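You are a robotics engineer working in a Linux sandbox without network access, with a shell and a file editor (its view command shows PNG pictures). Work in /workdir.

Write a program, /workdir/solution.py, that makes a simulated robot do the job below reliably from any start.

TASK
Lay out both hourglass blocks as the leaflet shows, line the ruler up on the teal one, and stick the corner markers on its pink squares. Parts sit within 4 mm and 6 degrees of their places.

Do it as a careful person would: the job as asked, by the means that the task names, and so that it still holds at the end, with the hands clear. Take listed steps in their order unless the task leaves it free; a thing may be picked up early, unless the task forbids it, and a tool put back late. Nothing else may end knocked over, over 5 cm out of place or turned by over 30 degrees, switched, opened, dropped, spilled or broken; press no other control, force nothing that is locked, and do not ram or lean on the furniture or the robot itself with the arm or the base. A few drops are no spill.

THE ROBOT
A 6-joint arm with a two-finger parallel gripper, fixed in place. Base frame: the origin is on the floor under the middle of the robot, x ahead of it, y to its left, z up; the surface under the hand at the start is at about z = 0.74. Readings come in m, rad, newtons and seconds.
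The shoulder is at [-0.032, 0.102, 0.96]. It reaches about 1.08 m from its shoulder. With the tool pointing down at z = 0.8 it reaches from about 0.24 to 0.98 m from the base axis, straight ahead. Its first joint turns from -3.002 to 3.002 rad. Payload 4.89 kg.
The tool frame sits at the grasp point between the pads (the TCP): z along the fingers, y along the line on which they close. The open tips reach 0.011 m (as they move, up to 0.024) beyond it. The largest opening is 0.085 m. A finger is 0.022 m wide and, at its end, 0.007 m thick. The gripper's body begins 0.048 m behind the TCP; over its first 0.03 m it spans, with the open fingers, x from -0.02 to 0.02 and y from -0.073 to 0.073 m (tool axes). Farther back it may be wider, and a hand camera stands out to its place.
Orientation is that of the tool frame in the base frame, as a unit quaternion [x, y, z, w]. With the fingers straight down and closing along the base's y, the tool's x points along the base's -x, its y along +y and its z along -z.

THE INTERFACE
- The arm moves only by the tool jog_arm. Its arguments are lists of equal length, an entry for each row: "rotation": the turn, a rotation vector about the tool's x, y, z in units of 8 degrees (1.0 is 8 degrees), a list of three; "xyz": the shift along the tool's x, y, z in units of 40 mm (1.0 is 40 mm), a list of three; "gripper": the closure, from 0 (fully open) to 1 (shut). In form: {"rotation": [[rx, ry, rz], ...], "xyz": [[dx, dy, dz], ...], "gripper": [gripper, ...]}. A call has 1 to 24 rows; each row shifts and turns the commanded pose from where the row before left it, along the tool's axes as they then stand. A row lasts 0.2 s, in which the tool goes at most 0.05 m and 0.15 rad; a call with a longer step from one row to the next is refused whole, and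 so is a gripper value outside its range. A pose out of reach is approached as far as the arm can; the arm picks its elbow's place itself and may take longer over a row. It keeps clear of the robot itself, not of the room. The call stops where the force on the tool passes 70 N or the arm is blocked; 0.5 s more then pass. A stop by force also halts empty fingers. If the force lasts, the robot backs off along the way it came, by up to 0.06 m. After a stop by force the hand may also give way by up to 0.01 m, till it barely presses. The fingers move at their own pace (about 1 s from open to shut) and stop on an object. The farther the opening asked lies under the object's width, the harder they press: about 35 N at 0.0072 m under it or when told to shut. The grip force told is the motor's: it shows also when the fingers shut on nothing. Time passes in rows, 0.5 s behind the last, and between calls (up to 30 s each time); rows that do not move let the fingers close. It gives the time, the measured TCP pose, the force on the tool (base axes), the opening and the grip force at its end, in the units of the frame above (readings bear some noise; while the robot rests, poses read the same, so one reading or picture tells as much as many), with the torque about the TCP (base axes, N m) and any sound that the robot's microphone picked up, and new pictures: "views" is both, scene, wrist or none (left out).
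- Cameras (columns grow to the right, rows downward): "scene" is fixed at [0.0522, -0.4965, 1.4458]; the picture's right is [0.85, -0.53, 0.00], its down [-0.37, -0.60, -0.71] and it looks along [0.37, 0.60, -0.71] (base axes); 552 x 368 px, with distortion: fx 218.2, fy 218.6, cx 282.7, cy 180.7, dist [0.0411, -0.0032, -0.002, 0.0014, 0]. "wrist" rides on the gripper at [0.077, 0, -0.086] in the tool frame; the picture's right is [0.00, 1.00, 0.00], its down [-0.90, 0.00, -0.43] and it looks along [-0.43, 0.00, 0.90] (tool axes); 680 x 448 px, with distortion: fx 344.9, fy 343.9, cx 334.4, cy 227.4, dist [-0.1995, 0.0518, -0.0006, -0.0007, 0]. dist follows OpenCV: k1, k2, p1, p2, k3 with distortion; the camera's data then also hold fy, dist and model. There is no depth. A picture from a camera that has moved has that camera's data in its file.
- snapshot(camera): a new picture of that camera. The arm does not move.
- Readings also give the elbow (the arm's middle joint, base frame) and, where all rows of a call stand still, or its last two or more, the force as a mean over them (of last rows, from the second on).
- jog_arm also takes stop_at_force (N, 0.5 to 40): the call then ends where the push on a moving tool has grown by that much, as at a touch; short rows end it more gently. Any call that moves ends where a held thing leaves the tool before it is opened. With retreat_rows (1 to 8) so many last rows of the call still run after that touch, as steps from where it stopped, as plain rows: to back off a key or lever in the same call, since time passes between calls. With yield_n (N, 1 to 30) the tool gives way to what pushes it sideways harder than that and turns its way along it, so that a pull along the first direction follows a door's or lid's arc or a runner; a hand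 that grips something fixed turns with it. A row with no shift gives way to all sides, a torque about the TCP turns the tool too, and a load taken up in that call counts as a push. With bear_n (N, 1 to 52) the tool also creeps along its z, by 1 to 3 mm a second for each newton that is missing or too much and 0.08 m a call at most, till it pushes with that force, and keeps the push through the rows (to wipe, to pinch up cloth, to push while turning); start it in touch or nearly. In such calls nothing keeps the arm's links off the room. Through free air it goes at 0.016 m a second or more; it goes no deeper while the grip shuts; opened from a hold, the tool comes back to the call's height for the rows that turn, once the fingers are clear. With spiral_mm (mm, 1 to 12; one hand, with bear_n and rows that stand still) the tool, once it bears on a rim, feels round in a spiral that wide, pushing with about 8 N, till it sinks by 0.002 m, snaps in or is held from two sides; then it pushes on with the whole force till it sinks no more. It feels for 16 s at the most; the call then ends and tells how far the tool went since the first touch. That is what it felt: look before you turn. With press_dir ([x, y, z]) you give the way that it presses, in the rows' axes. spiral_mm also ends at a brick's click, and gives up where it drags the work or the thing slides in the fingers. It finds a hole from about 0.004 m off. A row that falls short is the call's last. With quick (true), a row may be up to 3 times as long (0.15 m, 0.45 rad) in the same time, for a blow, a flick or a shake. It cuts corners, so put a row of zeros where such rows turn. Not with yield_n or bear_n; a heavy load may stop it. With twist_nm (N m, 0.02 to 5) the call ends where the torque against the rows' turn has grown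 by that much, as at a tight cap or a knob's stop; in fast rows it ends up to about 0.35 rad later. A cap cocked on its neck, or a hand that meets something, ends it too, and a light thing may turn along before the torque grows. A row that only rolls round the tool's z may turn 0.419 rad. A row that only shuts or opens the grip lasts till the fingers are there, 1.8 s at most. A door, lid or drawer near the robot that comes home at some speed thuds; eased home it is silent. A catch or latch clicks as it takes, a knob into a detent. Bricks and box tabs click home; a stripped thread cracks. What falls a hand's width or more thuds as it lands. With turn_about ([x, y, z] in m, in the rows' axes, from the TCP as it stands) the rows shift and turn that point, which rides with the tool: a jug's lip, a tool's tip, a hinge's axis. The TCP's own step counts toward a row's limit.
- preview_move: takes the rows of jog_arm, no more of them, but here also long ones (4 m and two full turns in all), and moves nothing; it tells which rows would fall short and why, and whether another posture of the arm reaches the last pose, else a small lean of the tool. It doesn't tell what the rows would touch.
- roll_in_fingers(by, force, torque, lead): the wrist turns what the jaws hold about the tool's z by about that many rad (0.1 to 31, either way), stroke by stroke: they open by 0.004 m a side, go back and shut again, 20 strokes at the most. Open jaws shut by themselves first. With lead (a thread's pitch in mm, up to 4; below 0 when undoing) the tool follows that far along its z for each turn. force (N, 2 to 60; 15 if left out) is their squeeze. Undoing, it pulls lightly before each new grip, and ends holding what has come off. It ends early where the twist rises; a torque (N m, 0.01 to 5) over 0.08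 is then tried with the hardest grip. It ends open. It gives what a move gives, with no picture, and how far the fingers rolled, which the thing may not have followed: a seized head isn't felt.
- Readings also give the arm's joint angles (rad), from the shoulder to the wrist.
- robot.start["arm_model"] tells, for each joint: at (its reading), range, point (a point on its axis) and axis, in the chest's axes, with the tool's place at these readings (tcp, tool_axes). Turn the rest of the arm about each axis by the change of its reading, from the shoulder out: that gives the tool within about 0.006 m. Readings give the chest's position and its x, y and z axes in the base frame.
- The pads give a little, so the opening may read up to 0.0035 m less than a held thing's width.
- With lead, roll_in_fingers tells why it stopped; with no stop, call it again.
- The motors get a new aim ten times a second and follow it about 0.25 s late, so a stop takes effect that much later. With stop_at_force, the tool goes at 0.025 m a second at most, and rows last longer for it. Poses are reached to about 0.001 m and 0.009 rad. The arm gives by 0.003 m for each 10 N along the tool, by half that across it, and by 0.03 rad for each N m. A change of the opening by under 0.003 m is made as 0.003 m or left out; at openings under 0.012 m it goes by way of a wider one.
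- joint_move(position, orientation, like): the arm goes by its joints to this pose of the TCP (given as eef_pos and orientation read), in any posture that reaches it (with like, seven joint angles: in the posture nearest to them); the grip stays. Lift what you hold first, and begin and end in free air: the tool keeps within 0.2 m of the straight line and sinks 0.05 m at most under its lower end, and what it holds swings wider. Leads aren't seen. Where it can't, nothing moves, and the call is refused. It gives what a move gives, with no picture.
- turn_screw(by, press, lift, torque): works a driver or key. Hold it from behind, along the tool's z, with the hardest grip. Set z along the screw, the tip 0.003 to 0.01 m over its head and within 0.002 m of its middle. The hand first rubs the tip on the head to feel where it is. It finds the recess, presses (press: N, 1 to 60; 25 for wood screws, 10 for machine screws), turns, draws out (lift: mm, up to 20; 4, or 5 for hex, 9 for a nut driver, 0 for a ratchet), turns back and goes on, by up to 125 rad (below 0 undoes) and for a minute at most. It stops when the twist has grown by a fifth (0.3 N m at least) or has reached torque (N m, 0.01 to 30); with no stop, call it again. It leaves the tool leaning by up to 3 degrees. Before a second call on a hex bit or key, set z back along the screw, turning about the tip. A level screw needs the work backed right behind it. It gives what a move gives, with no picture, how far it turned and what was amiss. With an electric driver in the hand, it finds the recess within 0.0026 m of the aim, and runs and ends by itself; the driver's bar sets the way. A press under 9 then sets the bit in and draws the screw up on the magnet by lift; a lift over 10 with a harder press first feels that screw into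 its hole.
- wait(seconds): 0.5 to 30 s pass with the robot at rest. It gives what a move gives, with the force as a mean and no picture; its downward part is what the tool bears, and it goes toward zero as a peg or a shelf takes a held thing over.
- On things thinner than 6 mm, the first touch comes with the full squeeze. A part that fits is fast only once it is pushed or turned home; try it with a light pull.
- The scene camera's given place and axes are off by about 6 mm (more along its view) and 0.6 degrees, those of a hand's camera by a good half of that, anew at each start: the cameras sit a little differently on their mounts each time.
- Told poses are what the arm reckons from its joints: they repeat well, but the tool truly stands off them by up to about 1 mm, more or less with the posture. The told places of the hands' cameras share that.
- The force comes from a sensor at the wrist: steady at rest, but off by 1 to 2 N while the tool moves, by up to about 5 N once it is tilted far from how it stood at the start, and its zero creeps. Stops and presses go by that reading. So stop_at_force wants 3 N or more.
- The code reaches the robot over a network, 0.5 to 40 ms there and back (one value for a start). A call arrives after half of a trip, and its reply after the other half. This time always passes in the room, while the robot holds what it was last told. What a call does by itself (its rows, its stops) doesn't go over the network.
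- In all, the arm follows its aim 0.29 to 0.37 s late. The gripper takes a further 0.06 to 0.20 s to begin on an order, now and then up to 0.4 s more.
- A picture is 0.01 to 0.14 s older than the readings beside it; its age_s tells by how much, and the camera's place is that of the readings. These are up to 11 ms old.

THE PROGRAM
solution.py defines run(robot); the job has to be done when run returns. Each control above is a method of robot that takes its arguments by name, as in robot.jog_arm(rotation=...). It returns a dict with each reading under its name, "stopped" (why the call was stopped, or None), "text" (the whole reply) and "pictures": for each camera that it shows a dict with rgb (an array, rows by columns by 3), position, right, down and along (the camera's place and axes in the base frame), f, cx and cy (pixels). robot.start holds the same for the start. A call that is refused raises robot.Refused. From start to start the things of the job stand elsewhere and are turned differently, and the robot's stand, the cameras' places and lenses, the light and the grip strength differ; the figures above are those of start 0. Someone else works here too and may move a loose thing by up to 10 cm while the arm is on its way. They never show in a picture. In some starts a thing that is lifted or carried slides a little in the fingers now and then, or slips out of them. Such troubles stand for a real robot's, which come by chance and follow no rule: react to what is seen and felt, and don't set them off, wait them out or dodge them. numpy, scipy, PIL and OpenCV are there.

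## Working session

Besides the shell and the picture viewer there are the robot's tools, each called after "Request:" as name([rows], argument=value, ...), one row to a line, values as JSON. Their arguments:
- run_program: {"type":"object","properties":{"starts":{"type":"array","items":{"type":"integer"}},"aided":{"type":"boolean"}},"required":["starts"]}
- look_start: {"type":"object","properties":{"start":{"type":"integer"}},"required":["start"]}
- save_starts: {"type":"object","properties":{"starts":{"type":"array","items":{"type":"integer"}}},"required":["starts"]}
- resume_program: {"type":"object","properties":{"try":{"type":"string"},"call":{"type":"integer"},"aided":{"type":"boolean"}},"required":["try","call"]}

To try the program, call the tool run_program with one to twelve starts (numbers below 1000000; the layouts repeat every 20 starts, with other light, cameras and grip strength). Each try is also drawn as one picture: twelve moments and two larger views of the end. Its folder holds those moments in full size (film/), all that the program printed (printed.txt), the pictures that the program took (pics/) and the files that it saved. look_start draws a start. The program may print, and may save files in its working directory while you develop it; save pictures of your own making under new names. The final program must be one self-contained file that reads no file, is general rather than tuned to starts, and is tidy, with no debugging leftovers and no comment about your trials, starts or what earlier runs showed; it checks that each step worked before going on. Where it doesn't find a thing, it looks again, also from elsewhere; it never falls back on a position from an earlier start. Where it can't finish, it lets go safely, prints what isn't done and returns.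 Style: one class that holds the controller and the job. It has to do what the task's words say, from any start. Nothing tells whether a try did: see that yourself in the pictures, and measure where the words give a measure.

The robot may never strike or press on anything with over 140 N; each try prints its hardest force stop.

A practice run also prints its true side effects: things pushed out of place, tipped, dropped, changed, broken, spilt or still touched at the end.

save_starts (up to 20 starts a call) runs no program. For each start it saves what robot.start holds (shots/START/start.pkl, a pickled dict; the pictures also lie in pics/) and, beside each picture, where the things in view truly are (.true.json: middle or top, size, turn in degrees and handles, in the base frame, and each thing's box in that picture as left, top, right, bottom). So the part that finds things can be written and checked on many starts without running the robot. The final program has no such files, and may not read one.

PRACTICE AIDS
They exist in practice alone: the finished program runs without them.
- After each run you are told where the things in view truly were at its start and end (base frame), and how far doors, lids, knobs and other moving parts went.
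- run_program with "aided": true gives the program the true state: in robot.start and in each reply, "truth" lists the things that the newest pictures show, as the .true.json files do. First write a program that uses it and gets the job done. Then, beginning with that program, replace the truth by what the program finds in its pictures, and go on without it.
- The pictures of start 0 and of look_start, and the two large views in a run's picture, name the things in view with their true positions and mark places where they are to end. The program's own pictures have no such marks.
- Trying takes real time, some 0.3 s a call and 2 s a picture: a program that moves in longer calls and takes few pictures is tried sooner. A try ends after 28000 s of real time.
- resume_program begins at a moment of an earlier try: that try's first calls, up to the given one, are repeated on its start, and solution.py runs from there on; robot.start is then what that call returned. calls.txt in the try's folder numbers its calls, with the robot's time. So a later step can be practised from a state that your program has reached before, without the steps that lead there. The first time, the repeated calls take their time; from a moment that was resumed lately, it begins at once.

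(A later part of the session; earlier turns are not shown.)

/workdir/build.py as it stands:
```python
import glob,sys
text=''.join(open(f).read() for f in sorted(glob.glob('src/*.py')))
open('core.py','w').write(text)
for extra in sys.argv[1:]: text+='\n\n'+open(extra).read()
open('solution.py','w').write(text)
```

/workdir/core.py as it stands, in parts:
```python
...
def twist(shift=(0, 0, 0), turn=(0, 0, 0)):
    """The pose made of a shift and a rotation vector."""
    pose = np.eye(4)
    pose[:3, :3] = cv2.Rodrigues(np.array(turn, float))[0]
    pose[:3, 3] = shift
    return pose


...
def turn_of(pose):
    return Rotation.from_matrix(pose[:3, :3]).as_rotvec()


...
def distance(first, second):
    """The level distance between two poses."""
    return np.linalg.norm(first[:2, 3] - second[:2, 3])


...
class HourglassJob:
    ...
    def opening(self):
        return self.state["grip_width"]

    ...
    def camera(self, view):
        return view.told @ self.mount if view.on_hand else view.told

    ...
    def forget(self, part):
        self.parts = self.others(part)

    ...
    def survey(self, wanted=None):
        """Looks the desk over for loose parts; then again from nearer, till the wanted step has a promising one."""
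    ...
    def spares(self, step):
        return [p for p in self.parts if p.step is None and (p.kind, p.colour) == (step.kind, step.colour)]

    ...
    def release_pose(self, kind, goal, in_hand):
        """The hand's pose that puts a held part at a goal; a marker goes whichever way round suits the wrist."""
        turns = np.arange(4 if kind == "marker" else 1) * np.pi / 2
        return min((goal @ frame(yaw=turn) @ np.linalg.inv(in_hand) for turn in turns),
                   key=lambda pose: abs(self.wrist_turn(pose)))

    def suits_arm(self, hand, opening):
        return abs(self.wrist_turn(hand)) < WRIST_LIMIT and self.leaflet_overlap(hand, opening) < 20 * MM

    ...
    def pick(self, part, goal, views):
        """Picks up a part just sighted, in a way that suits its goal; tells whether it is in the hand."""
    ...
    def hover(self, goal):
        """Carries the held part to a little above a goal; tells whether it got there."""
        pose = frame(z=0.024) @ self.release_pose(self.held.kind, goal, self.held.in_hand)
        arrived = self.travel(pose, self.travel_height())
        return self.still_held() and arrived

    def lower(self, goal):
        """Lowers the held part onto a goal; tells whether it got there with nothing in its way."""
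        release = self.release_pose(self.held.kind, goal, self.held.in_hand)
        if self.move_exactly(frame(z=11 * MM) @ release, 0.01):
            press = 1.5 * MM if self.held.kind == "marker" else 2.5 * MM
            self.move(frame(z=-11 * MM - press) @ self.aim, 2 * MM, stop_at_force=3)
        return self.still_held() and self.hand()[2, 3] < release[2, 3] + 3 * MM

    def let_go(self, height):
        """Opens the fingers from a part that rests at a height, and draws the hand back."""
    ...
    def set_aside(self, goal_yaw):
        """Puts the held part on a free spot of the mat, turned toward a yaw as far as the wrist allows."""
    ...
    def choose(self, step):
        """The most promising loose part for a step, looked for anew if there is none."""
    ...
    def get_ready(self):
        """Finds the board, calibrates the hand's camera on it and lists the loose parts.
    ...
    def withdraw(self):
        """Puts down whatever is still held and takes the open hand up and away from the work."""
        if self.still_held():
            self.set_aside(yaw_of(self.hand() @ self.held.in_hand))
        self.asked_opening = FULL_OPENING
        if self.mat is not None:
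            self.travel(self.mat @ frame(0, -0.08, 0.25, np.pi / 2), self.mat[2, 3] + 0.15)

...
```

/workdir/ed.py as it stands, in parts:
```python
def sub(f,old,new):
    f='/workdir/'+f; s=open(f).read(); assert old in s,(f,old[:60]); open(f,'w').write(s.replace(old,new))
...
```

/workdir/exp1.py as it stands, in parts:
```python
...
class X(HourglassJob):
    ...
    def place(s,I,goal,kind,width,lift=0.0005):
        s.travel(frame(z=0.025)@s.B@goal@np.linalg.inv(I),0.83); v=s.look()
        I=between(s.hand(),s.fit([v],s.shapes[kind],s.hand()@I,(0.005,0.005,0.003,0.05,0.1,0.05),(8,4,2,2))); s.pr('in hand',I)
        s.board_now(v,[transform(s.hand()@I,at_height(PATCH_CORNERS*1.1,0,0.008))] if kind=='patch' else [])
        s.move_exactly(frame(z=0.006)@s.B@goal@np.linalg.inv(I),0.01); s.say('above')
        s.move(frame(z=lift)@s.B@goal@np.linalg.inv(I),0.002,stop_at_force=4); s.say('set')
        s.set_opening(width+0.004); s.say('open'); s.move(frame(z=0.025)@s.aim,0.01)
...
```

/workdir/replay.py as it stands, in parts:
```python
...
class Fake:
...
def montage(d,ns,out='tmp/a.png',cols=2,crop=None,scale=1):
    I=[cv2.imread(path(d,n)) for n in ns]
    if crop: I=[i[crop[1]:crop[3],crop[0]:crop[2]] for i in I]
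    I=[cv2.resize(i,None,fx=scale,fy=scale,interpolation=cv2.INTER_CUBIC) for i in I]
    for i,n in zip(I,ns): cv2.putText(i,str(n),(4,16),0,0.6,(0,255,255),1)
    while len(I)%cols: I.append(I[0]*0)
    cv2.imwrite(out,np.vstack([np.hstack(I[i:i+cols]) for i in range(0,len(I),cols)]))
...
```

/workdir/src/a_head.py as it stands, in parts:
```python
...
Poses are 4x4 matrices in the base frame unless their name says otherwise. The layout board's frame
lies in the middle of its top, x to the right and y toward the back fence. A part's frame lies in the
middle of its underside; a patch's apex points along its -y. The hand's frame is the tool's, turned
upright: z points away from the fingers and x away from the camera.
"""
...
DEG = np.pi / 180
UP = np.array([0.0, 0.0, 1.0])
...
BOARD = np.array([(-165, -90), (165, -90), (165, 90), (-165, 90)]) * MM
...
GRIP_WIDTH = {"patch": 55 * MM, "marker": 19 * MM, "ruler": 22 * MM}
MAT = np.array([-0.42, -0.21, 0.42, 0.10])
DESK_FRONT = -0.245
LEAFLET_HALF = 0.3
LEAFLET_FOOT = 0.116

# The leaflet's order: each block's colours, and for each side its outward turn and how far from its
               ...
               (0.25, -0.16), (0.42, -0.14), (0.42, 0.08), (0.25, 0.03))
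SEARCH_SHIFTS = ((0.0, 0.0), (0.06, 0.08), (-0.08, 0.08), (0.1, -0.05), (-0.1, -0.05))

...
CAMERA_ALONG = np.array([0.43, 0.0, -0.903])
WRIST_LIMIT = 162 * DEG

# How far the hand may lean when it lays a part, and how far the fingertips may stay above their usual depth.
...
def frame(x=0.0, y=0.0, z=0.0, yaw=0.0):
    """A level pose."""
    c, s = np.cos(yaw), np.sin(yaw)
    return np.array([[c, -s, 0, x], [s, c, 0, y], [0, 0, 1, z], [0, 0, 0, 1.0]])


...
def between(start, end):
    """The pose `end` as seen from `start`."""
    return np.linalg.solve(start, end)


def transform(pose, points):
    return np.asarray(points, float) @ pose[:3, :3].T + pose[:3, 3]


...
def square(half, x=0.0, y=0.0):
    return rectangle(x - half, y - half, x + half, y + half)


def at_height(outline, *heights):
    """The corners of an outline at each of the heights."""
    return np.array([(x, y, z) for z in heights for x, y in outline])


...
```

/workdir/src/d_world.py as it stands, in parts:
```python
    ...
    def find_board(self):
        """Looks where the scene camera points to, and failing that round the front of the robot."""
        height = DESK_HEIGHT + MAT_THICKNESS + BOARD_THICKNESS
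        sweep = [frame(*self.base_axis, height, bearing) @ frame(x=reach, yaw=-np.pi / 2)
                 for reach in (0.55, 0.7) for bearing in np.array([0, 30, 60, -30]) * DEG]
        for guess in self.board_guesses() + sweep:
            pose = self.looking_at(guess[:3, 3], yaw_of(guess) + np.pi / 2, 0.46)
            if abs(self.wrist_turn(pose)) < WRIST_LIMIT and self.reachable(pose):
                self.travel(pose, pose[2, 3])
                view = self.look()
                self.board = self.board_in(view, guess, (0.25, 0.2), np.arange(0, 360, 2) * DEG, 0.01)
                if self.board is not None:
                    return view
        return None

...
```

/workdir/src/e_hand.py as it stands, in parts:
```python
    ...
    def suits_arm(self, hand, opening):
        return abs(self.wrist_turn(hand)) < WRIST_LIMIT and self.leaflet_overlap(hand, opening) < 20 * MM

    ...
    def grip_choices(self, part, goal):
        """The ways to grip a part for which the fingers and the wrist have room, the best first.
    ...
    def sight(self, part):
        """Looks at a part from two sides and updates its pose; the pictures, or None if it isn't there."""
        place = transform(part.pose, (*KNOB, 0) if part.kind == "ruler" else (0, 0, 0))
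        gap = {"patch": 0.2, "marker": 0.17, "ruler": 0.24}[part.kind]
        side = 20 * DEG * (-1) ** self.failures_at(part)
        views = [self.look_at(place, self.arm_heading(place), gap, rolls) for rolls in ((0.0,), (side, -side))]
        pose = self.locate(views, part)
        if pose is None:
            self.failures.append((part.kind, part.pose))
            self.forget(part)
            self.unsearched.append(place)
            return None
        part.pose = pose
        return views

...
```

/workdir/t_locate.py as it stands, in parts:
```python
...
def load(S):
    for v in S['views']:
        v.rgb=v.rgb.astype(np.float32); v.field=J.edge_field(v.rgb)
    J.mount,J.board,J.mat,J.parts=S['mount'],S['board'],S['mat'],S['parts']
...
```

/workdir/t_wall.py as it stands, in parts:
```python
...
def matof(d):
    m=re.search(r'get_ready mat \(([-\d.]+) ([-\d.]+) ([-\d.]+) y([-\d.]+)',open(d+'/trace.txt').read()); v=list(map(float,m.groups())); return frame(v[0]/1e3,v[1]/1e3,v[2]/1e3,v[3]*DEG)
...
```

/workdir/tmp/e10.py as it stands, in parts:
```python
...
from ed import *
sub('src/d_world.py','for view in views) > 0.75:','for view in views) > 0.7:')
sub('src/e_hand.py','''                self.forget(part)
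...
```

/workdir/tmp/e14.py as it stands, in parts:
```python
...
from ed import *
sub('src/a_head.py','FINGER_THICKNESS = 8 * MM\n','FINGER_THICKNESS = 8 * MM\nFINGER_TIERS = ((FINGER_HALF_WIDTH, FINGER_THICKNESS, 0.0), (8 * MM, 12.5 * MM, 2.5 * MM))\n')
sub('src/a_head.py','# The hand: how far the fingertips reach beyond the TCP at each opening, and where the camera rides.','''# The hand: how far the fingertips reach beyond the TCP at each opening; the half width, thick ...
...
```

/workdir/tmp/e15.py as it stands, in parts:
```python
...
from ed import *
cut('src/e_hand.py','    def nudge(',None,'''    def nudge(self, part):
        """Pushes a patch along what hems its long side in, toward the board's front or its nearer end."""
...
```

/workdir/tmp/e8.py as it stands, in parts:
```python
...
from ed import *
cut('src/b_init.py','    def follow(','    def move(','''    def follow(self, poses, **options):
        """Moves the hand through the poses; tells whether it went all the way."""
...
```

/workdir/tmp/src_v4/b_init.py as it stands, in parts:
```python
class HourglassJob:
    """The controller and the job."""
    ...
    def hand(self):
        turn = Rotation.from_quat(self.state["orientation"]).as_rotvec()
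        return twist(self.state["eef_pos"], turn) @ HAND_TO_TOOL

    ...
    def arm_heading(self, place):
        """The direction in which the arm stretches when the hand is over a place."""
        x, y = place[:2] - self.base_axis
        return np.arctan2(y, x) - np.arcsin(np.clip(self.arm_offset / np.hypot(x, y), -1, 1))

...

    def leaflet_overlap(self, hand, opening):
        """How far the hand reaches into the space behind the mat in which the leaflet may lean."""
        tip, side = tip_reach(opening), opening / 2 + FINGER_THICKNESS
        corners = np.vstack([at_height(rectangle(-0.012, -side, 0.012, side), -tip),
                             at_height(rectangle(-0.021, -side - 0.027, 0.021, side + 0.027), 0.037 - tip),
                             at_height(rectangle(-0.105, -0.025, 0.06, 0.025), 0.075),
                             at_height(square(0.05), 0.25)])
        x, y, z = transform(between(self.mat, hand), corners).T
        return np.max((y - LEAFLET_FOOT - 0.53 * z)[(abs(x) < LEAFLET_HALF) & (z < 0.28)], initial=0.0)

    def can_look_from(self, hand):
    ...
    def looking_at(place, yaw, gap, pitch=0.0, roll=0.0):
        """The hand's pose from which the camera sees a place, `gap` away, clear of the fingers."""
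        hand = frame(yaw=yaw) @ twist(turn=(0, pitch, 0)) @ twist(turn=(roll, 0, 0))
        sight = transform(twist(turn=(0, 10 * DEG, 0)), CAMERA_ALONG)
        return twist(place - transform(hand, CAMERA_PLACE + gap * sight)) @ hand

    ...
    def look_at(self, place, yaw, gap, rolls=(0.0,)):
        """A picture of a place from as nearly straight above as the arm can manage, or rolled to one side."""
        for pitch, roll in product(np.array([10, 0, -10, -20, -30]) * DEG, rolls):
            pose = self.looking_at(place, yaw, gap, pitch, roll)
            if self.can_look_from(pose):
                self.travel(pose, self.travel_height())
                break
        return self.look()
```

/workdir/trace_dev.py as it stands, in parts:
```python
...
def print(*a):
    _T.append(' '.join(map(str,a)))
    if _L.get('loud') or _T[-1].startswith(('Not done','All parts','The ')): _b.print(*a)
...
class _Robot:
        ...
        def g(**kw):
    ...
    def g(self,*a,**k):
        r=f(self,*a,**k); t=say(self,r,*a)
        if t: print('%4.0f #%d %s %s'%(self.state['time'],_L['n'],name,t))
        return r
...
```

```bash
cd /workdir && python3 - <<'E'
from ed import *
sub('src/b_init.py','''    def leaflet_overlap(self, hand, opening):
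        """How far the hand reaches into the space behind the mat in which the leaflet may lean."""
''','''    def intrusion(self, hand, opening):
        """How far the hand or the forearm reaches into the space that the leaflet or the wall may take up."""
''')
sub('src/b_init.py','''                             at_height(square(0.05), 0.25)])
        x, y, z = transform(between(self.mat, hand), corners).T
        return np.max((y - LEAFLET_FOOT - 0.53 * z)[(abs(x) < LEAFLET_HALF) & (z < 0.28)], initial=0.0)
''','''                             at_height(square(0.05), WRIST_HEIGHT)])
        wrist = transform(hand, UP * WRIST_HEIGHT)
        forearm = transform(frame(*wrist, self.arm_heading(wrist)), FOREARM_END)
        x, y, z = transform(np.linalg.inv(self.mat), [*transform(hand, corners), forearm]).T
        into_leaflet = (y - LEAFLET_FOOT - 0.53 * z)[(abs(x) < LEAFLET_HALF) & (z < 0.28)]
        return max(0.0, x.max() - WALL, *into_leaflet)
''')
sub('src/b_init.py','self.leaflet_overlap(','self.intrusion(')
sub('src/e_hand.py','self.leaflet_overlap(','self.intrusion(')
sub('src/b_init.py','''        for pitch, roll in product(np.array([10, 0, -10, -20, -30]) * DEG, rolls):
            pose = self.looking_at(place, yaw, gap, pitch, roll)
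''','''        for evasion, pitch, roll in product((0, -14), (10, 0, -10, -20, -30), rolls):
            pose = self.looking_at(place, yaw, gap, pitch * DEG, roll + evasion * DEG)
''')
sub('src/e_hand.py','''        views = [self.look_at(place, self.arm_heading(place), gap, rolls) for rolls in ((0.0,), (side, -side))]
''','''        views = [self.look_at(place, self.arm_heading(place), gap)]
        roll = np.arcsin(views[0].hand[2, 1])
        views.append(self.look_at(place, self.arm_heading(place), gap, (roll + side, roll - side)))
''')
sub('src/a_head.py','''MAT = np.array([-0.42, -0.21, 0.42, 0.10])
DESK_FRONT = -0.245
LEAFLET_HALF = 0.3
LEAFLET_FOOT = 0.116
''','''
# The desk, in the mat's frame: the leaflet leans behind the mat, and a wall runs past its right end.
MAT = np.array([-0.42, -0.21, 0.42, 0.10])
DESK_FRONT = -0.245
LEAFLET_HALF = 0.3
LEAFLET_FOOT = 0.116
WALL = 0.565
''')
sub('src/a_head.py','''WRIST_LIMIT = 162 * DEG
''','''
# The wrist: how far it may turn, how far it is above the TCP, and where the forearm ends beside it.
WRIST_LIMIT = 162 * DEG
WRIST_HEIGHT = 0.25
FOREARM_END = np.array([-0.06, -0.185, 0.0])
''')
sub('src/a_head.py','''SEARCH_SHIFTS = ((0.0, 0.0), (0.06, 0.08), (-0.08, 0.08), (0.1, -0.05), (-0.1, -0.05))''','''SEARCH_SHIFTS = ((0.0, 0.0), (0.06, 0.08), (-0.08, 0.08), (0.08, -0.05), (-0.1, -0.05))''')
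sub('src/d_world.py','''        sweep = [frame(*self.base_axis, height, bearing) @ frame(x=reach, yaw=-np.pi / 2)
                 for reach in (0.55, 0.7) for bearing in np.array([0, 30, 60, -30]) * DEG]
''','''        sweep = [frame(*self.base_axis, height, bearing * DEG) @ frame(x=reach, yaw=-np.pi / 2)
                 for reach, bearing in (*product((0.55, 0.7), (30, 0, 60)), (0.55, -30))]
''')
sub('src/a_head.py','''lies in the middle of its top, x to the right and y toward the back fence. A part's frame lies in the
middle of its underside; a patch's apex points along its -y. The hand's frame is the tool's, turned
upright: z points away from the fingers and x away from the camera.''','''lies in the middle of its top, x to the right and y toward the back fence; the mat's lies on the mat,
under the board's first place. A part's frame lies in the middle of its underside; a patch's apex
points along its -y. The hand's frame is the tool's, turned upright: z points away from the fingers
and x away from the camera.''')
E
python3 build.py trace_dev.py; cat > t_wall2.py <<'E'
"""which looks and grips remain for parts near the wall (geometry only)"""
from t_wall import *
for d in ('runs/025_start575','runs/025_start578','runs/024_start449'):
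    F=Fake(d); J=HourglassJob(F); J.mat=matof(d); J.board=J.mat@frame(z=0.012); J.reachable=lambda *a:True
    got=[]; J.travel=lambda p,h:got.append(p); J.look=lambda:SimpleNamespace(hand=got[-1]); J.locate=lambda v,p:p.pose
    for kind in ('patch','ruler','marker'):
      for y in (-0.18,0.05):
        row=[]
        for x in (0.38,0.42,0.46,0.5,0.53):
            n=[];looks=None
            for yaw in range(0,360,45):
                p=SimpleNamespace(kind=kind,pose=J.mat@frame(x,y,0 if x<0.43 else -0.008,yaw*DEG),step=None,colour='white'); J.parts=[p]
                if x>=0.43: J.obstacles=lambda parts:[transform(J.board,at_height(BOARD,0))]
                n.append(len(J.grip_choices(p,J.board)))
                vars(J).pop('obstacles',None)
            got.clear()
            try: J.sight(p)
            except IndexError: pass
            row.append('%.2f: rolls %s grips>=%d'%(x,[round(np.arcsin(g[2,1])/DEG) for g in got],min(n)))
        print(d[-3:],kind,y,' | '.join(row))
E
python3 t_wall2.py
```

```text
575 patch -0.18 0.38: rolls [0, -20] grips>=21 | 0.42: rolls [0, -20] grips>=20 | 0.46: rolls [0, -20] grips>=18 | 0.50: rolls [0, -20] grips>=10 | 0.53: rolls [0, -20] grips>=0
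575 patch 0.05 0.38: rolls [0, -20] grips>=27 | 0.42: rolls [0, -20] grips>=22 | 0.46: rolls [0, -20] grips>=17 | 0.50: rolls [0, -20] grips>=10 | 0.53: rolls [0, -20] grips>=0
575 ruler -0.18 0.38: rolls [0, -20] grips>=35 | 0.42: rolls [0, -20] grips>=33 | 0.46: rolls [0, -20] grips>=28 | 0.50: rolls [0, -20] grips>=24 | 0.53: rolls [0, -20] grips>=6
575 ruler 0.05 0.38: rolls [0, -20] grips>=34 | 0.42: rolls [0, -20] grips>=32 | 0.46: rolls [0, -20] grips>=25 | 0.50: rolls [0, -20] grips>=18 | 0.53: rolls [0, -20] grips>=6
575 marker -0.18 0.38: rolls [0, -20] grips>=42 | 0.42: rolls [0, -20] grips>=42 | 0.46: rolls [0, -20] grips>=45 | 0.50: rolls [0, -20] grips>=28 | 0.53: rolls [0, -19] grips>=16
575 marker 0.05 0.38: rolls [0, -20] grips>=45 | 0.42: rolls [0, -20] grips>=45 | 0.46: rolls [0, -20] grips>=39 | 0.50: rolls [0, -20] grips>=27 | 0.53: rolls [-12, -32] grips>=11
578 patch -0.18 0.38: rolls [0, -20] grips>=24 | 0.42: rolls [0, -20] grips>=23 | 0.46: rolls [0, -20] grips>=18 | 0.50: rolls [0, -20] grips>=10 | 0.53: rolls [0, -20] grips>=0
578 patch 0.05 0.38: rolls [0, -20] grips>=26 | 0.42: rolls [0, -20] grips>=20 | 0.46: rolls [0, -20] grips>=17 | 0.50: rolls [0, -20] grips>=10 | 0.53: rolls [0, -20] grips>=0
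578 ruler -0.18 0.38: rolls [0, -20] grips>=40 | 0.42: rolls [0, -20] grips>=38 | 0.46: rolls [0, -20] grips>=28 | 0.50: rolls [0, -20] grips>=24 | 0.53: rolls [0, -20] grips>=6
578 ruler 0.05 0.38: rolls [0, -20] grips>=34 | 0.42: rolls [0, -20] grips>=33 | 0.46: rolls [0, -20] grips>=25 | 0.50: rolls [0, -20] grips>=20 | 0.53: rolls [0, -20] grips>=6
578 marker -0.18 0.38: rolls [0, -20] grips>=45 | 0.42: rolls [0, -20] grips>=45 | 0.46: rolls [0, -20] grips>=45 | 0.50: rolls [0, -20] grips>=28 | 0.53: rolls [0, -19] grips>=16
578 marker 0.05 0.38: rolls [0, -20] grips>=45 | 0.42: rolls [0, -20] grips>=42 | 0.46: rolls [0, -20] grips>=42 | 0.50: rolls [0, -20] grips>=27 | 0.53: rolls [-12, -32] grips>=12
449 patch -0.18 0.38: rolls [0, 20] grips>=21 | 0.42: rolls [0, -20] grips>=21 | 0.46: rolls [0, 20] grips>=16 | 0.50: rolls [0, -20] grips>=9 | 0.53: rolls [0, -19] grips>=0
449 patch 0.05 0.38: rolls [0, -20] grips>=21 | 0.42: rolls [0, -20] grips>=20 | 0.46: rolls [0, -20] grips>=18 | 0.50: rolls [0, -20] grips>=10 | 0.53: rolls [0, -20] grips>=0
449 ruler -0.18 0.38: rolls [0, 20] grips>=35 | 0.42: rolls [0, -20] grips>=34 | 0.46: rolls [0, 20] grips>=25 | 0.50: rolls [0, -20] grips>=23 | 0.53: rolls [0, -20] grips>=6
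449 ruler 0.05 0.38: rolls [0, -20] grips>=34 | 0.42: rolls [0, -20] grips>=33 | 0.46: rolls [0, -20] grips>=27 | 0.50: rolls [0, -20] grips>=24 | 0.53: rolls [0, -20] grips>=6
449 marker -0.18 0.38: rolls [0, 20] grips>=42 | 0.42: rolls [0, -20] grips>=42 | 0.46: rolls [0, -20] grips>=42 | 0.50: rolls [0, -20] grips>=27 | 0.53: rolls [0, -19] grips>=16
449 marker 0.05 0.38: rolls [0, -20] grips>=42 | 0.42: rolls [0, -20] grips>=42 | 0.46: rolls [0, -20] grips>=45 | 0.50: rolls [0, -20] grips>=28 | 0.53: rolls [0, -19] grips>=16
```

```bash
cd /workdir && python3 - <<'E'
from t_wall import *
d='runs/024_start449'
F=Fake(d); J=HourglassJob(F); J.mat=matof(d)
for x in (0.38,0.40,0.42,0.44,0.46,0.5):
    pl=transform(J.mat,(x,-0.18,0)); 
    print(x,round(J.arm_heading(pl),2),[(r,round(J.intrusion(J.looking_at(pl,J.arm_heading(pl),0.2,10*DEG,r*DEG),0.085),3), round(between(J.mat,J.looking_at(pl,J.arm_heading(pl),0.2,10*DEG,r*DEG))[0,3],3)) for r in (0,20,-20)])
E
grep -n "def sight" -A16 src/e_hand.py
```

```text
0.38 -0.58 [(0, 0.0, np.float64(0.421)), (20, 0.0, np.float64(0.427)), (-20, 0.0, np.float64(0.412))]
0.4 -0.59 [(0, 0.0, np.float64(0.441)), (20, 0.0, np.float64(0.447)), (-20, 0.0, np.float64(0.433))]
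0.42 -0.59 [(0, 0.0, np.float64(0.461)), (20, np.float64(0.013), np.float64(0.467)), (-20, 0.0, np.float64(0.453))]
0.44 -0.6 [(0, np.float64(0.017), np.float64(0.481)), (20, np.float64(0.032), np.float64(0.487)), (-20, 0.0, np.float64(0.473))]
0.46 -0.61 [(0, np.float64(0.036), np.float64(0.501)), (20, np.float64(0.052), np.float64(0.507)), (-20, np.float64(0.013), np.float64(0.493))]
0.5 -0.62 [(0, np.float64(0.076), np.float64(0.541)), (20, np.float64(0.09), np.float64(0.546)), (-20, np.float64(0.054), np.float64(0.534))]
83:    def sight(self, part):
84-        """Looks at a part from two sides and updates its pose; the pictures, or None if it isn't there."""
85-        place = transform(part.pose, (*KNOB, 0) if part.kind == "ruler" else (0, 0, 0))
86-        gap = {"patch": 0.2, "marker": 0.17, "ruler": 0.24}[part.kind]
87-        side = 20 * DEG * (-1) ** self.failures_at(part)
88-        views = [self.look_at(place, self.arm_heading(place), gap)]
89-        roll = np.arcsin(views[0].hand[2, 1])
90-        views.append(self.look_at(place, self.arm_heading(place), gap, (roll + side, roll - side)))
91-        pose = self.locate(views, part)
92-        if pose is None:
93-            self.failures.append((part.kind, part.pose))
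94-            self.forget(part)
95-            self.unsearched.append(place)
96-            return None
97-        part.pose = pose
98-        return views
99-
```

```bash
cd /workdir && cat > exp_wall.py <<'E'
def _main(j):
    j.get_ready()
    for st,place in ((j.steps[1],frame(0.495,-0.12,-0.008,np.pi/2)),(j.steps[9],frame(0.5,-0.02,-0.008,0.3))):
        goal=j.mat@place
        p=min(j.spares(st),key=lambda p:min((c.cost for c in j.grip_choices(p,goal)),default=99)); j.asked_opening=0.07; v=j.sight(p)
        if not (v and j.pick(p,goal,v)): continue
        if not (j.suits_arm(j.release_pose(p.kind,goal,p.in_hand),j.opening()) and j.hover(goal) and j.lower(goal)):
            print('could not'); j.set_aside(0); continue
        j.let_go(goal[2,3]); j.forget(p)
        keep=j.spares; j.spares=lambda s:[q for q in keep(s) if distance(q.pose,goal)<0.06]
        q=j.choose(st); del j.spares
        if q is None: print('NOT FOUND'); continue
        v=j.sight(q)
        if v and j.pick(q,j.board,v): j.set_aside(0)
    st=j.steps[-1]; j.spares=lambda s:[]; next(st.search_shifts)
    for _ in range(3): j.survey(st)
    j.withdraw()
E
python3 build.py trace_dev.py exp_wall.py
```

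```text
(no output)
```

Request:
run_program(starts=[15,9], aided=true)

```text
start 15: the program ran to its end; ended at 341 s after 263 calls; force stops 0; side effects: none; picture: runs/027_start15/film.png
truly, at the start (base frame, m): gridded layout board middle [0.624, 0.341, 0.756], turned -44.0 degrees; white triangle patch middle [0.478, 0.512, 0.752], turned 46.0 degrees; navy triangle patch middle [0.29, 0.538, 0.752], turned 134.0 degrees; white triangle patch middle [0.739, -0.029, 0.752], turned 144.0 degrees; navy triangle patch middle [0.492, 0.231, 0.752], turned 52.0 degrees; teal triangle patch middle [0.362, 0.63, 0.752], turned -22.0 degrees; white triangle patch middle [0.776, 0.172, 0.752], turned -130.0 degrees; teal triangle patch middle [0.334, 0.385, 0.752], turned -112.0 degrees; white triangle patch middle [0.603, 0.149, 0.752], turned -58.0 degrees; knobbed square ruler middle [0.931, 0.133, 0.761], turned 131.0 degrees; white corner marker middle [0.436, 0.673, 0.75], turned -16.0 degrees; white corner marker middle [0.479, 0.629, 0.75], turned 74.0 degrees; white corner marker middle [0.195, 0.501, 0.752], turned 124.0 degrees
truly, at the end (base frame, m): gridded layout board middle [0.671, 0.284, 0.756], turned -44.0 degrees; white triangle patch middle [0.478, 0.512, 0.752], turned 46.0 degrees; navy triangle patch middle [0.29, 0.538, 0.752], turned 134.0 degrees; white triangle patch middle [0.739, -0.029, 0.752], turned 144.0 degrees; navy triangle patch middle [0.492, 0.231, 0.752], turned 52.0 degrees; teal triangle patch middle [0.362, 0.63, 0.752], turned -22.0 degrees; white triangle patch middle [0.811, 0.032, 0.752], turned 0.0 degrees; teal triangle patch middle [0.334, 0.385, 0.752], turned -112.0 degrees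; white triangle patch middle [0.603, 0.149, 0.752], turned -58.0 degrees; knobbed square ruler middle [0.931, 0.133, 0.761], turned 131.0 degrees; white corner marker middle [0.803, 0.101, 0.752], turned -90.0 degrees; white corner marker middle [0.479, 0.629, 0.75], turned 74.0 degrees; white corner marker middle [0.195, 0.501, 0.752], turned 124.0 degrees; brown project board middle [0.585, 0.302, 0.744], turned -44.0 degrees; hourglass blocks leaflet middle [0.83, 0.477, 0.873], turned -42.0 degrees

start 9: the program ran to its end; ended at 356 s after 275 calls; force stops 0; side effects: none; picture: runs/027_start9/film.png
truly, at the start (base frame, m): gridded layout board middle [0.529, 0.156, 0.756], turned -45.0 degrees; white triangle patch middle [0.387, 0.329, 0.752], turned 45.0 degrees; navy triangle patch middle [0.179, 0.305, 0.752], turned 102.0 degrees; white triangle patch middle [0.689, -0.237, 0.752], turned -129.0 degrees; navy triangle patch middle [0.347, 0.126, 0.752], turned 125.0 degrees; teal triangle patch middle [0.321, 0.395, 0.752], turned 45.0 degrees; white triangle patch middle [0.606, -0.126, 0.752], turned 48.0 degrees; teal triangle patch middle [0.264, 0.214, 0.752], turned 65.0 degrees; white triangle patch middle [0.431, -0.049, 0.752], turned 17.0 degrees; knobbed square ruler middle [0.742, -0.042, 0.761], turned -45.0 degrees; white corner marker middle [0.278, 0.475, 0.752], turned -116.0 degrees; white corner marker middle [0.343, 0.494, 0.75], turned -72.0 degrees; white corner marker middle [0.186, 0.465, 0.744], turned -115.0 degrees; brown project board middle [0.49, 0.117, 0.744], turned -45.0 degrees
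truly, at the end (base frame, m): gridded layout board middle [0.529, 0.156, 0.756], turned -45.0 degrees; white triangle patch middle [0.387, 0.329, 0.752], turned 45.0 degrees; navy triangle patch middle [0.179, 0.305, 0.752], turned 102.0 degrees; navy triangle patch middle [0.347, 0.126, 0.752], turned 125.0 degrees; teal triangle patch middle [0.321, 0.395, 0.752], turned 45.0 degrees; white triangle patch middle [0.606, -0.126, 0.752], turned 48.0 degrees; teal triangle patch middle [0.264, 0.214, 0.752], turned 65.0 degrees; white triangle patch middle [0.539, -0.067, 0.752], turned 0.0 degrees; knobbed square ruler middle [0.742, -0.042, 0.761], turned -45.0 degrees; white corner marker middle [0.278, 0.475, 0.752], turned -116.0 degrees; white corner marker middle [0.343, 0.494, 0.75], turned -72.0 degrees; white corner marker middle [0.707, -0.174, 0.752], turned -180.0 degrees; brown project board middle [0.49, 0.117, 0.744], turned -45.0 degrees; hourglass blocks leaflet middle [0.76, 0.268, 0.873], turned -45.0 degrees
```

```bash
cd /workdir && for d in runs/027_*; do echo == $d; grep -v -E "short|SCAN" $d/trace.txt | cut -c1-250; done; python3 t_wall.py 'runs/027_*'
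```

```text
== runs/027_start15
   3 #3 find_board (624.0 337.8 760.4 y-44.5 t0.0)
  20 #18 calibrate True (623.6 341.1 759.9 y-44.6 t0.0) mount [1.4 0.3 1.3]
  32 #27 survey w-p[-223,19,1] w-p[120,-151,0] n-p[-16,-170,1] t-p[-237,-173,-2] w-p[227,-14,2] p-r[365,67,1] w-p[342,-184,2] t-p[-390,24,-3] n-p[-376,-93,-1] w-m[-420,-188,0] w-m[-366,103,1] w-m[-305,102,0]
  32 #27 get_ready mat (623.6 340.9 747.9 y-44.6 t0.0)
  41 #33 sight white patch (775.2 171.5 747.9 y-130.4 t0.0)
  50 #40 pick True (775.2 171.4 747.9 y-130.4 t0.0) w 55.1 in hand (-0.5 -0.0 -21.5 y-180.0 t0.1)
  61 #44 lower True dz -0.1
  80 #56 survey w-p[-223,19,1] w-p[120,-151,0] n-p[-16,-170,2] t-p[-238,-173,-1] p-r[365,67,1] w-p[342,-183,1] w-p[497,-122,-7] t-p[-391,24,-3] n-p[-377,-93,-1] w-m[-420,-188,0] w-m[-366,103,1] w-m[-305,102,1]
  89 #62 sight white patch (890.5 -92.5 739.9 y45.3 t0.0)
 102 #72 pick True (890.6 -92.8 739.9 y45.4 t0.0) w 55.1 in hand (-0.5 -0.1 -21.6 y-0.0 t0.4)
 108 #75 lower True dz 0.2
 110 #77 set_aside ASIDE
 122 #83 sight white marker (434.3 671.6 745.3 y-13.2 t30.0)
 122 #85 first_in_reach CHOICE turn 90 lean -11 gap 8 off 0 w 19
 134 #91 pick True (434.3 671.6 745.6 y-12.8 t29.6) w 19.0 in hand (-0.8 0.4 -28.7 y0.0 t11.1)
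 143 #95 lower True dz 0.1
 160 #106 survey w-p[-223,19,0] w-p[120,-151,0] n-p[-16,-170,2] t-p[-237,-173,-2] p-r[365,67,1] w-p[350,-90,5] w-p[342,-183,2] w-m[497,-22,0] t-p[-390,24,-3] n-p[-376,-93,0] w-m[-420,-188,0] w-m[-305,102,0]
 170 #113 sight white marker (965.8 -24.4 739.9 y-27.3 t0.0)
 180 #121 pick True (965.9 -24.4 739.9 y-27.4 t0.0) w 19.0 in hand (-0.1 0.6 -25.8 y0.0 t0.2)
 188 #125 lower True dz 0.2
 191 #127 set_aside ASIDE
 238 #172 survey w-p[-225,19,-1] w-p[119,-151,3] n-p[-16,-171,-1] t-p[-239,-173,-2] p-r[364,67,0] w-p[350,-90,3] w-p[342,-185,-5] w-m[296,-45,3] t-p[-388,23,1] n-p[-375,-94,-4] w-m[-420,-188,0] w-m[-304,104,4]
 285 #214 survey w-p[-223,20,1] w-p[120,-151,1] n-p[-17,-171,1] t-p[-239,-172,-1] p-r[364,67,0] w-p[350,-89,3] w-p[342,-184,0] w-m[295,-44,1] n-p[-376,-93,-2] t-p[-389,22,0] w-m[-417,-190,-2] w-m[-304,102,0]
 337 #262 survey w-p[-234,18,15] w-p[121,-151,-1] n-p[-16,-170,-1] t-p[-238,-172,0] p-r[365,67,1] w-p[350,-90,2] w-p[342,-183,2] w-m[296,-45,2] n-p[-376,-93,-1] t-p[-389,22,2] w-m[-418,-188,3] w-m[-304,102,0]
cpu 80 s, pictures 68
== runs/027_start9
   3 #3 find_board (527.6 149.6 762.8 y-45.5 t0.0)
  20 #18 calibrate True (529.0 155.5 759.1 y-45.4 t0.0) mount [1.2 0.9 5.3]
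  32 #27 survey w-p[-222,21,-4] w-p[255,-144,0] t-p[-227,-148,-2] n-p[-108,-151,0] w-p[77,-213,1] p-r[290,13,0] w-p[392,-162,-2] t-p[-317,21,-2] n-p[-352,-145,5] w-m[-405,46,-1] w-m[-463,-27,-3]
  32 #27 get_ready mat (529.0 155.5 747.1 y-45.4 t0.0)
  41 #33 sight white patch (431.2 -48.7 747.1 y17.2 t0.0)
  52 #41 pick True (431.1 -48.6 747.1 y17.1 t0.0) w 55.2 in hand (-0.1 0.2 -21.7 y-0.1 t0.2)
  59 #44 lower True dz -0.6
  78 #58 survey w-p[-222,21,-4] t-p[-227,-148,-3] w-p[255,-144,0] n-p[-108,-151,0] p-r[290,13,0] w-p[392,-162,-2] w-p[499,-119,-8] t-p[-317,21,-3] n-p[-352,-145,4] w-m[-405,46,-1] w-m[-462,-27,-3]
  87 #64 sight white patch (791.7 -281.3 739.1 y44.8 t0.0)
  87 #65 first_in_reach CHOICE turn 0 lean 0 gap 5 off 0 w 55
 100 #74 pick True (791.4 -281.9 739.1 y44.8 t0.0) w 55.2 in hand (-0.1 -0.5 -21.4 y0.0 t0.1)
 107 #78 lower FAILED dz 3.8
 110 #80 set_aside ASIDE
 117 #82 follow MISS [ 0.3  0.5 -3.7]
 119 #85 follow MISS [ 0.6  0.5 -3.6]
 119 #86 sight white marker (185.5 464.5 739.1 y-25.1 t0.0)
 124 #90 follow MISS [ 0.2  0.8 -4. ]
 125 #91 follow MISS [ 0.3 -0.  -3.6]
 126 #92 follow MISS [ 0.2  0.3 -3.7]
 131 #95 follow MISS [ 0.6  0.5 -3.8]
 131 #95 pick True (185.5 464.4 739.1 y-25.0 t0.0) w 18.9 in hand (-0.4 0.1 -25.7 y0.0 t0.1)
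 143 #100 lower True dz -0.6
 162 #113 follow MISS [ 0.1  1.7 -3.3]
 162 #114 survey w-p[-222,21,-4] w-p[255,-144,0] t-p[-227,-148,-3] n-p[-108,-151,0] w-p[163,-150,-4] p-r[290,13,0] w-p[392,-162,-2] w-m[497,-21,-1] t-p[-317,21,-3] n-p[-352,-144,5] w-m[-405,47,0]
 172 #120 sight white marker (865.5 -214.6 739.1 y-28.1 t0.0)
 184 #129 pick True (865.5 -214.5 739.1 y-28.2 t0.0) w 18.9 in hand (-0.0 0.2 -24.9 y0.0 t0.0)
 191 #133 lower True dz 0.1
 194 #135 set_aside ASIDE
 245 #179 survey w-p[-224,19,-2] w-p[164,-150,-1] w-p[253,-144,-4] t-p[-229,-149,-4] n-p[-108,-150,-1] p-r[290,13,1] w-p[391,-162,-1] w-m[354,-106,-5] t-p[-317,20,-1] n-p[-354,-145,-1] w-m[-404,45,-1] w-m[-372,105,2]
 298 #221 survey w-p[-223,20,1] w-p[256,-144,-3] t-p[-230,-149,-4] n-p[-106,-150,2] w-p[165,-150,-1] p-r[290,13,0] w-p[393,-164,-3] w-m[360,-105,1] t-p[-316,19,2] n-p[-352,-144,3] w-m[-403,44,-2] w-m[-371,104,2] w-m[-605,-142,0]
 353 #274 survey w-p[-234,19,14] t-p[-228,-148,1] w-p[256,-143,-2] n-p[-107,-151,0] w-p[166,-150,-1] p-r[290,12,0] w-p[391,-162,0] w-m[359,-106,1] t-p[-318,21,-4] n-p[-353,-144,0] w-m[-404,46,1] w-m[-373,107,-3]
cpu 85 s, pictures 72
027_start9 [0.62  0.62  0.618 0.618] nearest 0.565 126 2 0.5 gap to edge 0.054
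027_start15 [0.578 0.58  0.582 0.582] nearest 0.566 68 1 0.495 gap to edge 0.015
```

```bash
cd /workdir && python3 - <<'E'
import pickle, numpy as np
from scipy.spatial.transform import Rotation as R
np.set_printoptions(suppress=True,precision=4,linewidth=170)
st,V=pickle.load(open('runs/027_start9/log.pkl','rb'))
for i in range(72,84):
    k,kw,o=V[i]
    if k=='jog_arm': print(i+1,len(kw['xyz']),'sum',np.sum(kw['xyz'],0)*0.04,kw.get('stop_at_force'),np.array(o['eef_pos']),o['ft_force'],o['grip_width'],(o.get('stopped') or ''))
print(V[77][2]['text'])
E
```

```text
73 1 sum [ 0. -0.  0.] None [ 0.7911 -0.2814  0.7605] [0.3, 0.5, 2.2] 0.0552 
74 4 sum [ 0.    -0.    -0.025] None [ 0.7916 -0.2818  0.7847] [-0.1, 0.1, -0.1] 0.0552 
75 13 sum [ 0.1387  0.2922 -0.0073] None [ 0.5377 -0.0668  0.7918] [0.1, 0.5, 0.3] 0.0552 
76 3 sum [-0.     0.     0.013] None [ 0.5381 -0.0671  0.7787] [-0.4, 0.2, 0.2] 0.0552 
77 2 sum [-0.0002  0.0003 -0.0008] None [ 0.5381 -0.067   0.7797] [-0.5, 0.2, 0.2] 0.0552 
78 8 sum [0.     0.     0.0135] 3 [ 0.538  -0.0672  0.7723] [-0.1, 0.2, 0.4] 0.0552 stopped in row 6: the force on the tool changed by as much as was asked; the commanded pose now lies on the row's line, as far along as the tool got
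79 1 sum [0. 0. 0.] None [ 0.538  -0.0672  0.7723] [-0.2, 0.5, -0.1] 0.0605 
80 5 sum [ 0.0001  0.     -0.03  ] None [ 0.5381 -0.0672  0.8023] [-0.3, 0.5, -0.3] 0.0605 
82 20 sum [ 0.0454  0.6231 -0.0199] None [0.2083 0.5041 0.8119] [-0.1, -0.4, 0.4] 0.0704 
time: 107.2
eef_pos: [0.538, -0.0672, 0.7723]
orientation: [0.0, 1.0, 0.0, -0.001]
ft_force: [-0.1, 0.2, 0.4]
wrist_torque: [-0.04, -0.09, -0.01]
grip_width: 0.0552
finger_force: 14.9
joint angles: [-0.421, 0.398, 0.0, 2.21, 2.606, 1.571, -0.421]
elbow: [0.213, -0.061, 1.352]
joints allow a turn about the tool's z of: [3.316, -2.618]
chest position: [-0.0, 0.0001, 0.96]
chest axes: [[1.0, 0.0, 0.0], [0.0, 1.0, 0.0], [0.0, 0.0, 1.0]]
stopped in row 6: the force on the tool changed by as much as was asked; the commanded pose now lies on the row's line, as far along as the tool got
```

```bash
cd /workdir && cat > t_aim.py <<'E'
import pickle,glob
from core import *
def pose(o): return twist(o['eef_pos'],Rotation.from_quat(o['orientation']).as_rotvec())
for rule in ('measured','keep turn','keep turn + line'):
    E=[]
    for d in sorted(glob.glob('runs/02[4-7]_*')):
        st,V=pickle.load(open(d+'/log.pkl','rb')); c=pose(st)
        for k,kw,o in V:
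            if k!='jog_arm': continue
            c0=c
            for s,r in zip(kw['xyz'],kw['rotation']): c=c@twist(np.array(s)*0.04,np.array(r)*8*DEG)
            m=pose(o)
            if o['stopped'] or 'out of reach' in o['text']:
                n=m.copy()
                if rule!='measured' and "row's line" in (o['stopped'] or ''):
                    n[:3,:3]=c[:3,:3]
                    if 'line' in rule:
                        u=c[:3,3]-c0[:3,3]; u/=np.linalg.norm(u); n[:3,3]=c0[:3,3]+u*(u@(m[:3,3]-c0[:3,3]))
                c=n
            elif 'bear_n' in kw: c[2,3]=m[2,3]-0.0015
            elif 'stop_at_force' not in kw: E.append((np.linalg.norm(c[:3,3]-m[:3,3])*1000,np.linalg.norm(turn_of(between(c,m)))/DEG))
    E=np.array(E); print(rule,len(E),np.percentile(E[:,0],[50,90,99,100]).round(2),np.percentile(E[:,1],[50,90,99,100]).round(2))
E
python3 t_aim.py
```

```text
measured 4996 [ 0.7   1.35  2.84 29.47] [0.22 0.37 0.56 1.74]
keep turn 4996 [ 1.1   4.66 11.53 29.47] [0.5  1.14 1.59 1.91]
keep turn + line 4996 [ 1.93  5.2  11.23 29.47] [0.5  1.14 1.59 1.91]
```

```bash
cd /workdir && python3 - <<'E'
import pickle,glob
from core import *
def pose(o): return twist(o['eef_pos'],Rotation.from_quat(o['orientation']).as_rotvec())
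E=[]
for d in sorted(glob.glob('runs/02[4-7]_*')):
    st,V=pickle.load(open(d+'/log.pkl','rb')); c=pose(st)
    for i,(k,kw,o) in enumerate(V):
        if k!='jog_arm': continue
        for s,r in zip(kw['xyz'],kw['rotation']): c=c@twist(np.array(s)*0.04,np.array(r)*8*DEG)
        m=pose(o); e=np.linalg.norm(c[:3,3]-m[:3,3])*1000
        if o['stopped'] or 'out of reach' in o['text']: c=m
        elif 'bear_n' in kw: c[2,3]=m[2,3]-0.0015
        else:
            E.append((round(e,1),d[5:],i+1,len(kw['xyz']),o['text'].split('\n')[-1][:100]))
            if e>6: c=m
for e in sorted(E)[::-1][:8]: print(e)
E
```

```text
(np.float64(12.2), '024_start458', 41, 5, 'chest axes: [[1.0, 0.0, 0.0], [0.0, 1.0, 0.0], [0.0, 0.0, 1.0]]')
(np.float64(6.1), '026_start15', 204, 6, 'stops so far: 1, the hardest at 78 N')
(np.float64(4.1), '027_start9', 90, 3, 'chest axes: [[1.0, 0.0, 0.0], [0.0, 1.0, 0.0], [0.0, 0.0, 1.0]]')
(np.float64(3.9), '027_start9', 95, 4, 'chest axes: [[1.0, 0.0, 0.0], [0.0, 1.0, 0.0], [0.0, 0.0, 1.0]]')
(np.float64(3.8), '027_start9', 82, 20, 'chest axes: [[1.0, 0.0, 0.0], [0.0, 1.0, 0.0], [0.0, 0.0, 1.0]]')
(np.float64(3.7), '027_start9', 113, 19, 'chest axes: [[1.0, 0.0001, 0.0], [-0.0001, 1.0, 0.0], [0.0, 0.0, 1.0]]')
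(np.float64(3.7), '027_start9', 92, 2, 'chest axes: [[1.0, 0.0, 0.0], [0.0, 1.0, 0.0], [0.0, 0.0, 1.0]]')
(np.float64(3.7), '027_start9', 85, 6, 'chest axes: [[1.0, 0.0, 0.0], [0.0, 1.0, 0.0], [0.0, 0.0, 1.0]]')
```

```bash
cd /workdir && python3 - <<'E'
import pickle, numpy as np
np.set_printoptions(suppress=True,precision=4,linewidth=170)
st,V=pickle.load(open('runs/024_start458/log.pkl','rb'))
for i in range(33,46):
    k,kw,o=V[i]
    if k=='jog_arm': print(i+1,len(kw['xyz']),'sum',np.sum(kw['xyz'],0)*0.04,np.sum(kw['rotation'],0)*8,kw.get('stop_at_force'),np.array(o['eef_pos']),o['orientation'],o['ft_force'],o['wrist_torque'],o['grip_width'],o['joint angles'],(o.get('stopped') or '')[:60])
    else: print(i+1,k,o['text'][:100] if k!='snapshot' else '')
from replay import *
montage('runs/024_start458',[33,36])
E
```

```text
34 preview_move every row is in reach
35 16 sum [ 0.0494 -0.0248  0.0542] [  0.0708 -36.3733  93.8471] None [0.3135 0.2017 0.7909] [0.679, 0.727, 0.07, 0.068] [0.0, -0.2, 0.8] [0.04, -0.01, 0.01] 0.0712 [0.281, 0.089, 0.0, 2.749, 3.028, 1.614, 1.778] 
36 snapshot 
37 3 sum [-0.0009 -0.0007  0.0129] [-1.3937  1.5161  0.2551] None [0.3152 0.2007 0.779 ] [0.679, 0.725, 0.087, 0.066] [0.0, -0.5, 1.0] [0.07, 0.0, 0.02] 0.0712 [0.257, 0.175, 0.0, 2.779, 3.17, 1.59, 1.759] 
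38 2 sum [-0.0003 -0.0003  0.0007] [0.0334 0.2294 0.1125] None [0.3152 0.2008 0.7791] [0.679, 0.725, 0.087, 0.066] [0.2, -0.4, 0.8] [0.06, 0.02, 0.03] 0.0712 [0.257, 0.175, 0.0, 2.779, 3.17, 1.588, 1.759] 
39 2 sum [-0.0004 -0.0003  0.0008] [0.0334 0.2294 0.1125] None [0.3152 0.2008 0.7791] [0.679, 0.725, 0.087, 0.066] [0.0, -0.5, 0.8] [0.07, 0.0, 0.02] 0.0712 [0.257, 0.175, 0.0, 2.779, 3.17, 1.59, 1.759] 
40 2 sum [-0.0004 -0.0003  0.0008] [0.0334 0.2294 0.1125] None [0.3152 0.2008 0.7791] [0.679, 0.725, 0.087, 0.066] [0.3, -0.7, 0.8] [0.09, 0.05, 0.03] 0.0712 [0.257, 0.175, 0.0, 2.779, 3.17, 1.59, 1.759] 
41 5 sum [-0.    0.    0.01] [-0.  0. -0.] 5 [0.3152 0.2008 0.7781] [0.679, 0.725, 0.087, 0.066] [0.3, -0.5, 0.6] [0.07, 0.04, 0.02] 0.0712 [0.257, 0.18, 0.0, 2.779, 3.176, 1.59, 1.759] 
42 4 sum [-0.    0.   -0.03] [-0.  0.  0.] None [0.3085 0.1994 0.8072] [0.679, 0.725, 0.087, 0.066] [0.2, -0.4, 0.1] [0.07, 0.01, 0.01] 0.0712 [0.257, -0.016, 0.0, 2.772, 2.976, 1.59, 1.761] 
43 preview_move every row is in reach
44 24 sum [ 0.1911  0.1799 -0.0206] [  25.9349   25.9858 -148.5929] None [0.0965 0.4826 0.8513] [-0.538, 0.839, -0.04, -0.073] [-0.4, -0.5, 0.7] [0.08, -0.06, 0.01] 0.0712 [1.203, 0.271, 0.0, 2.035, 2.142, 1.548, 0.061] 
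45 2 sum [-0.0071  0.0135 -0.0021] [ 1.4949  0.3881 -5.605 ] None [0.0873 0.4948 0.8524] [-0.578, 0.812, -0.046, -0.07] [0.2, -0.8, 0.7] [0.12, 0.02, 0.0] 0.0712 [1.239, 0.297, 0.0, 1.997, 2.126, 1.566, 0.002] 
46 snapshot 
```

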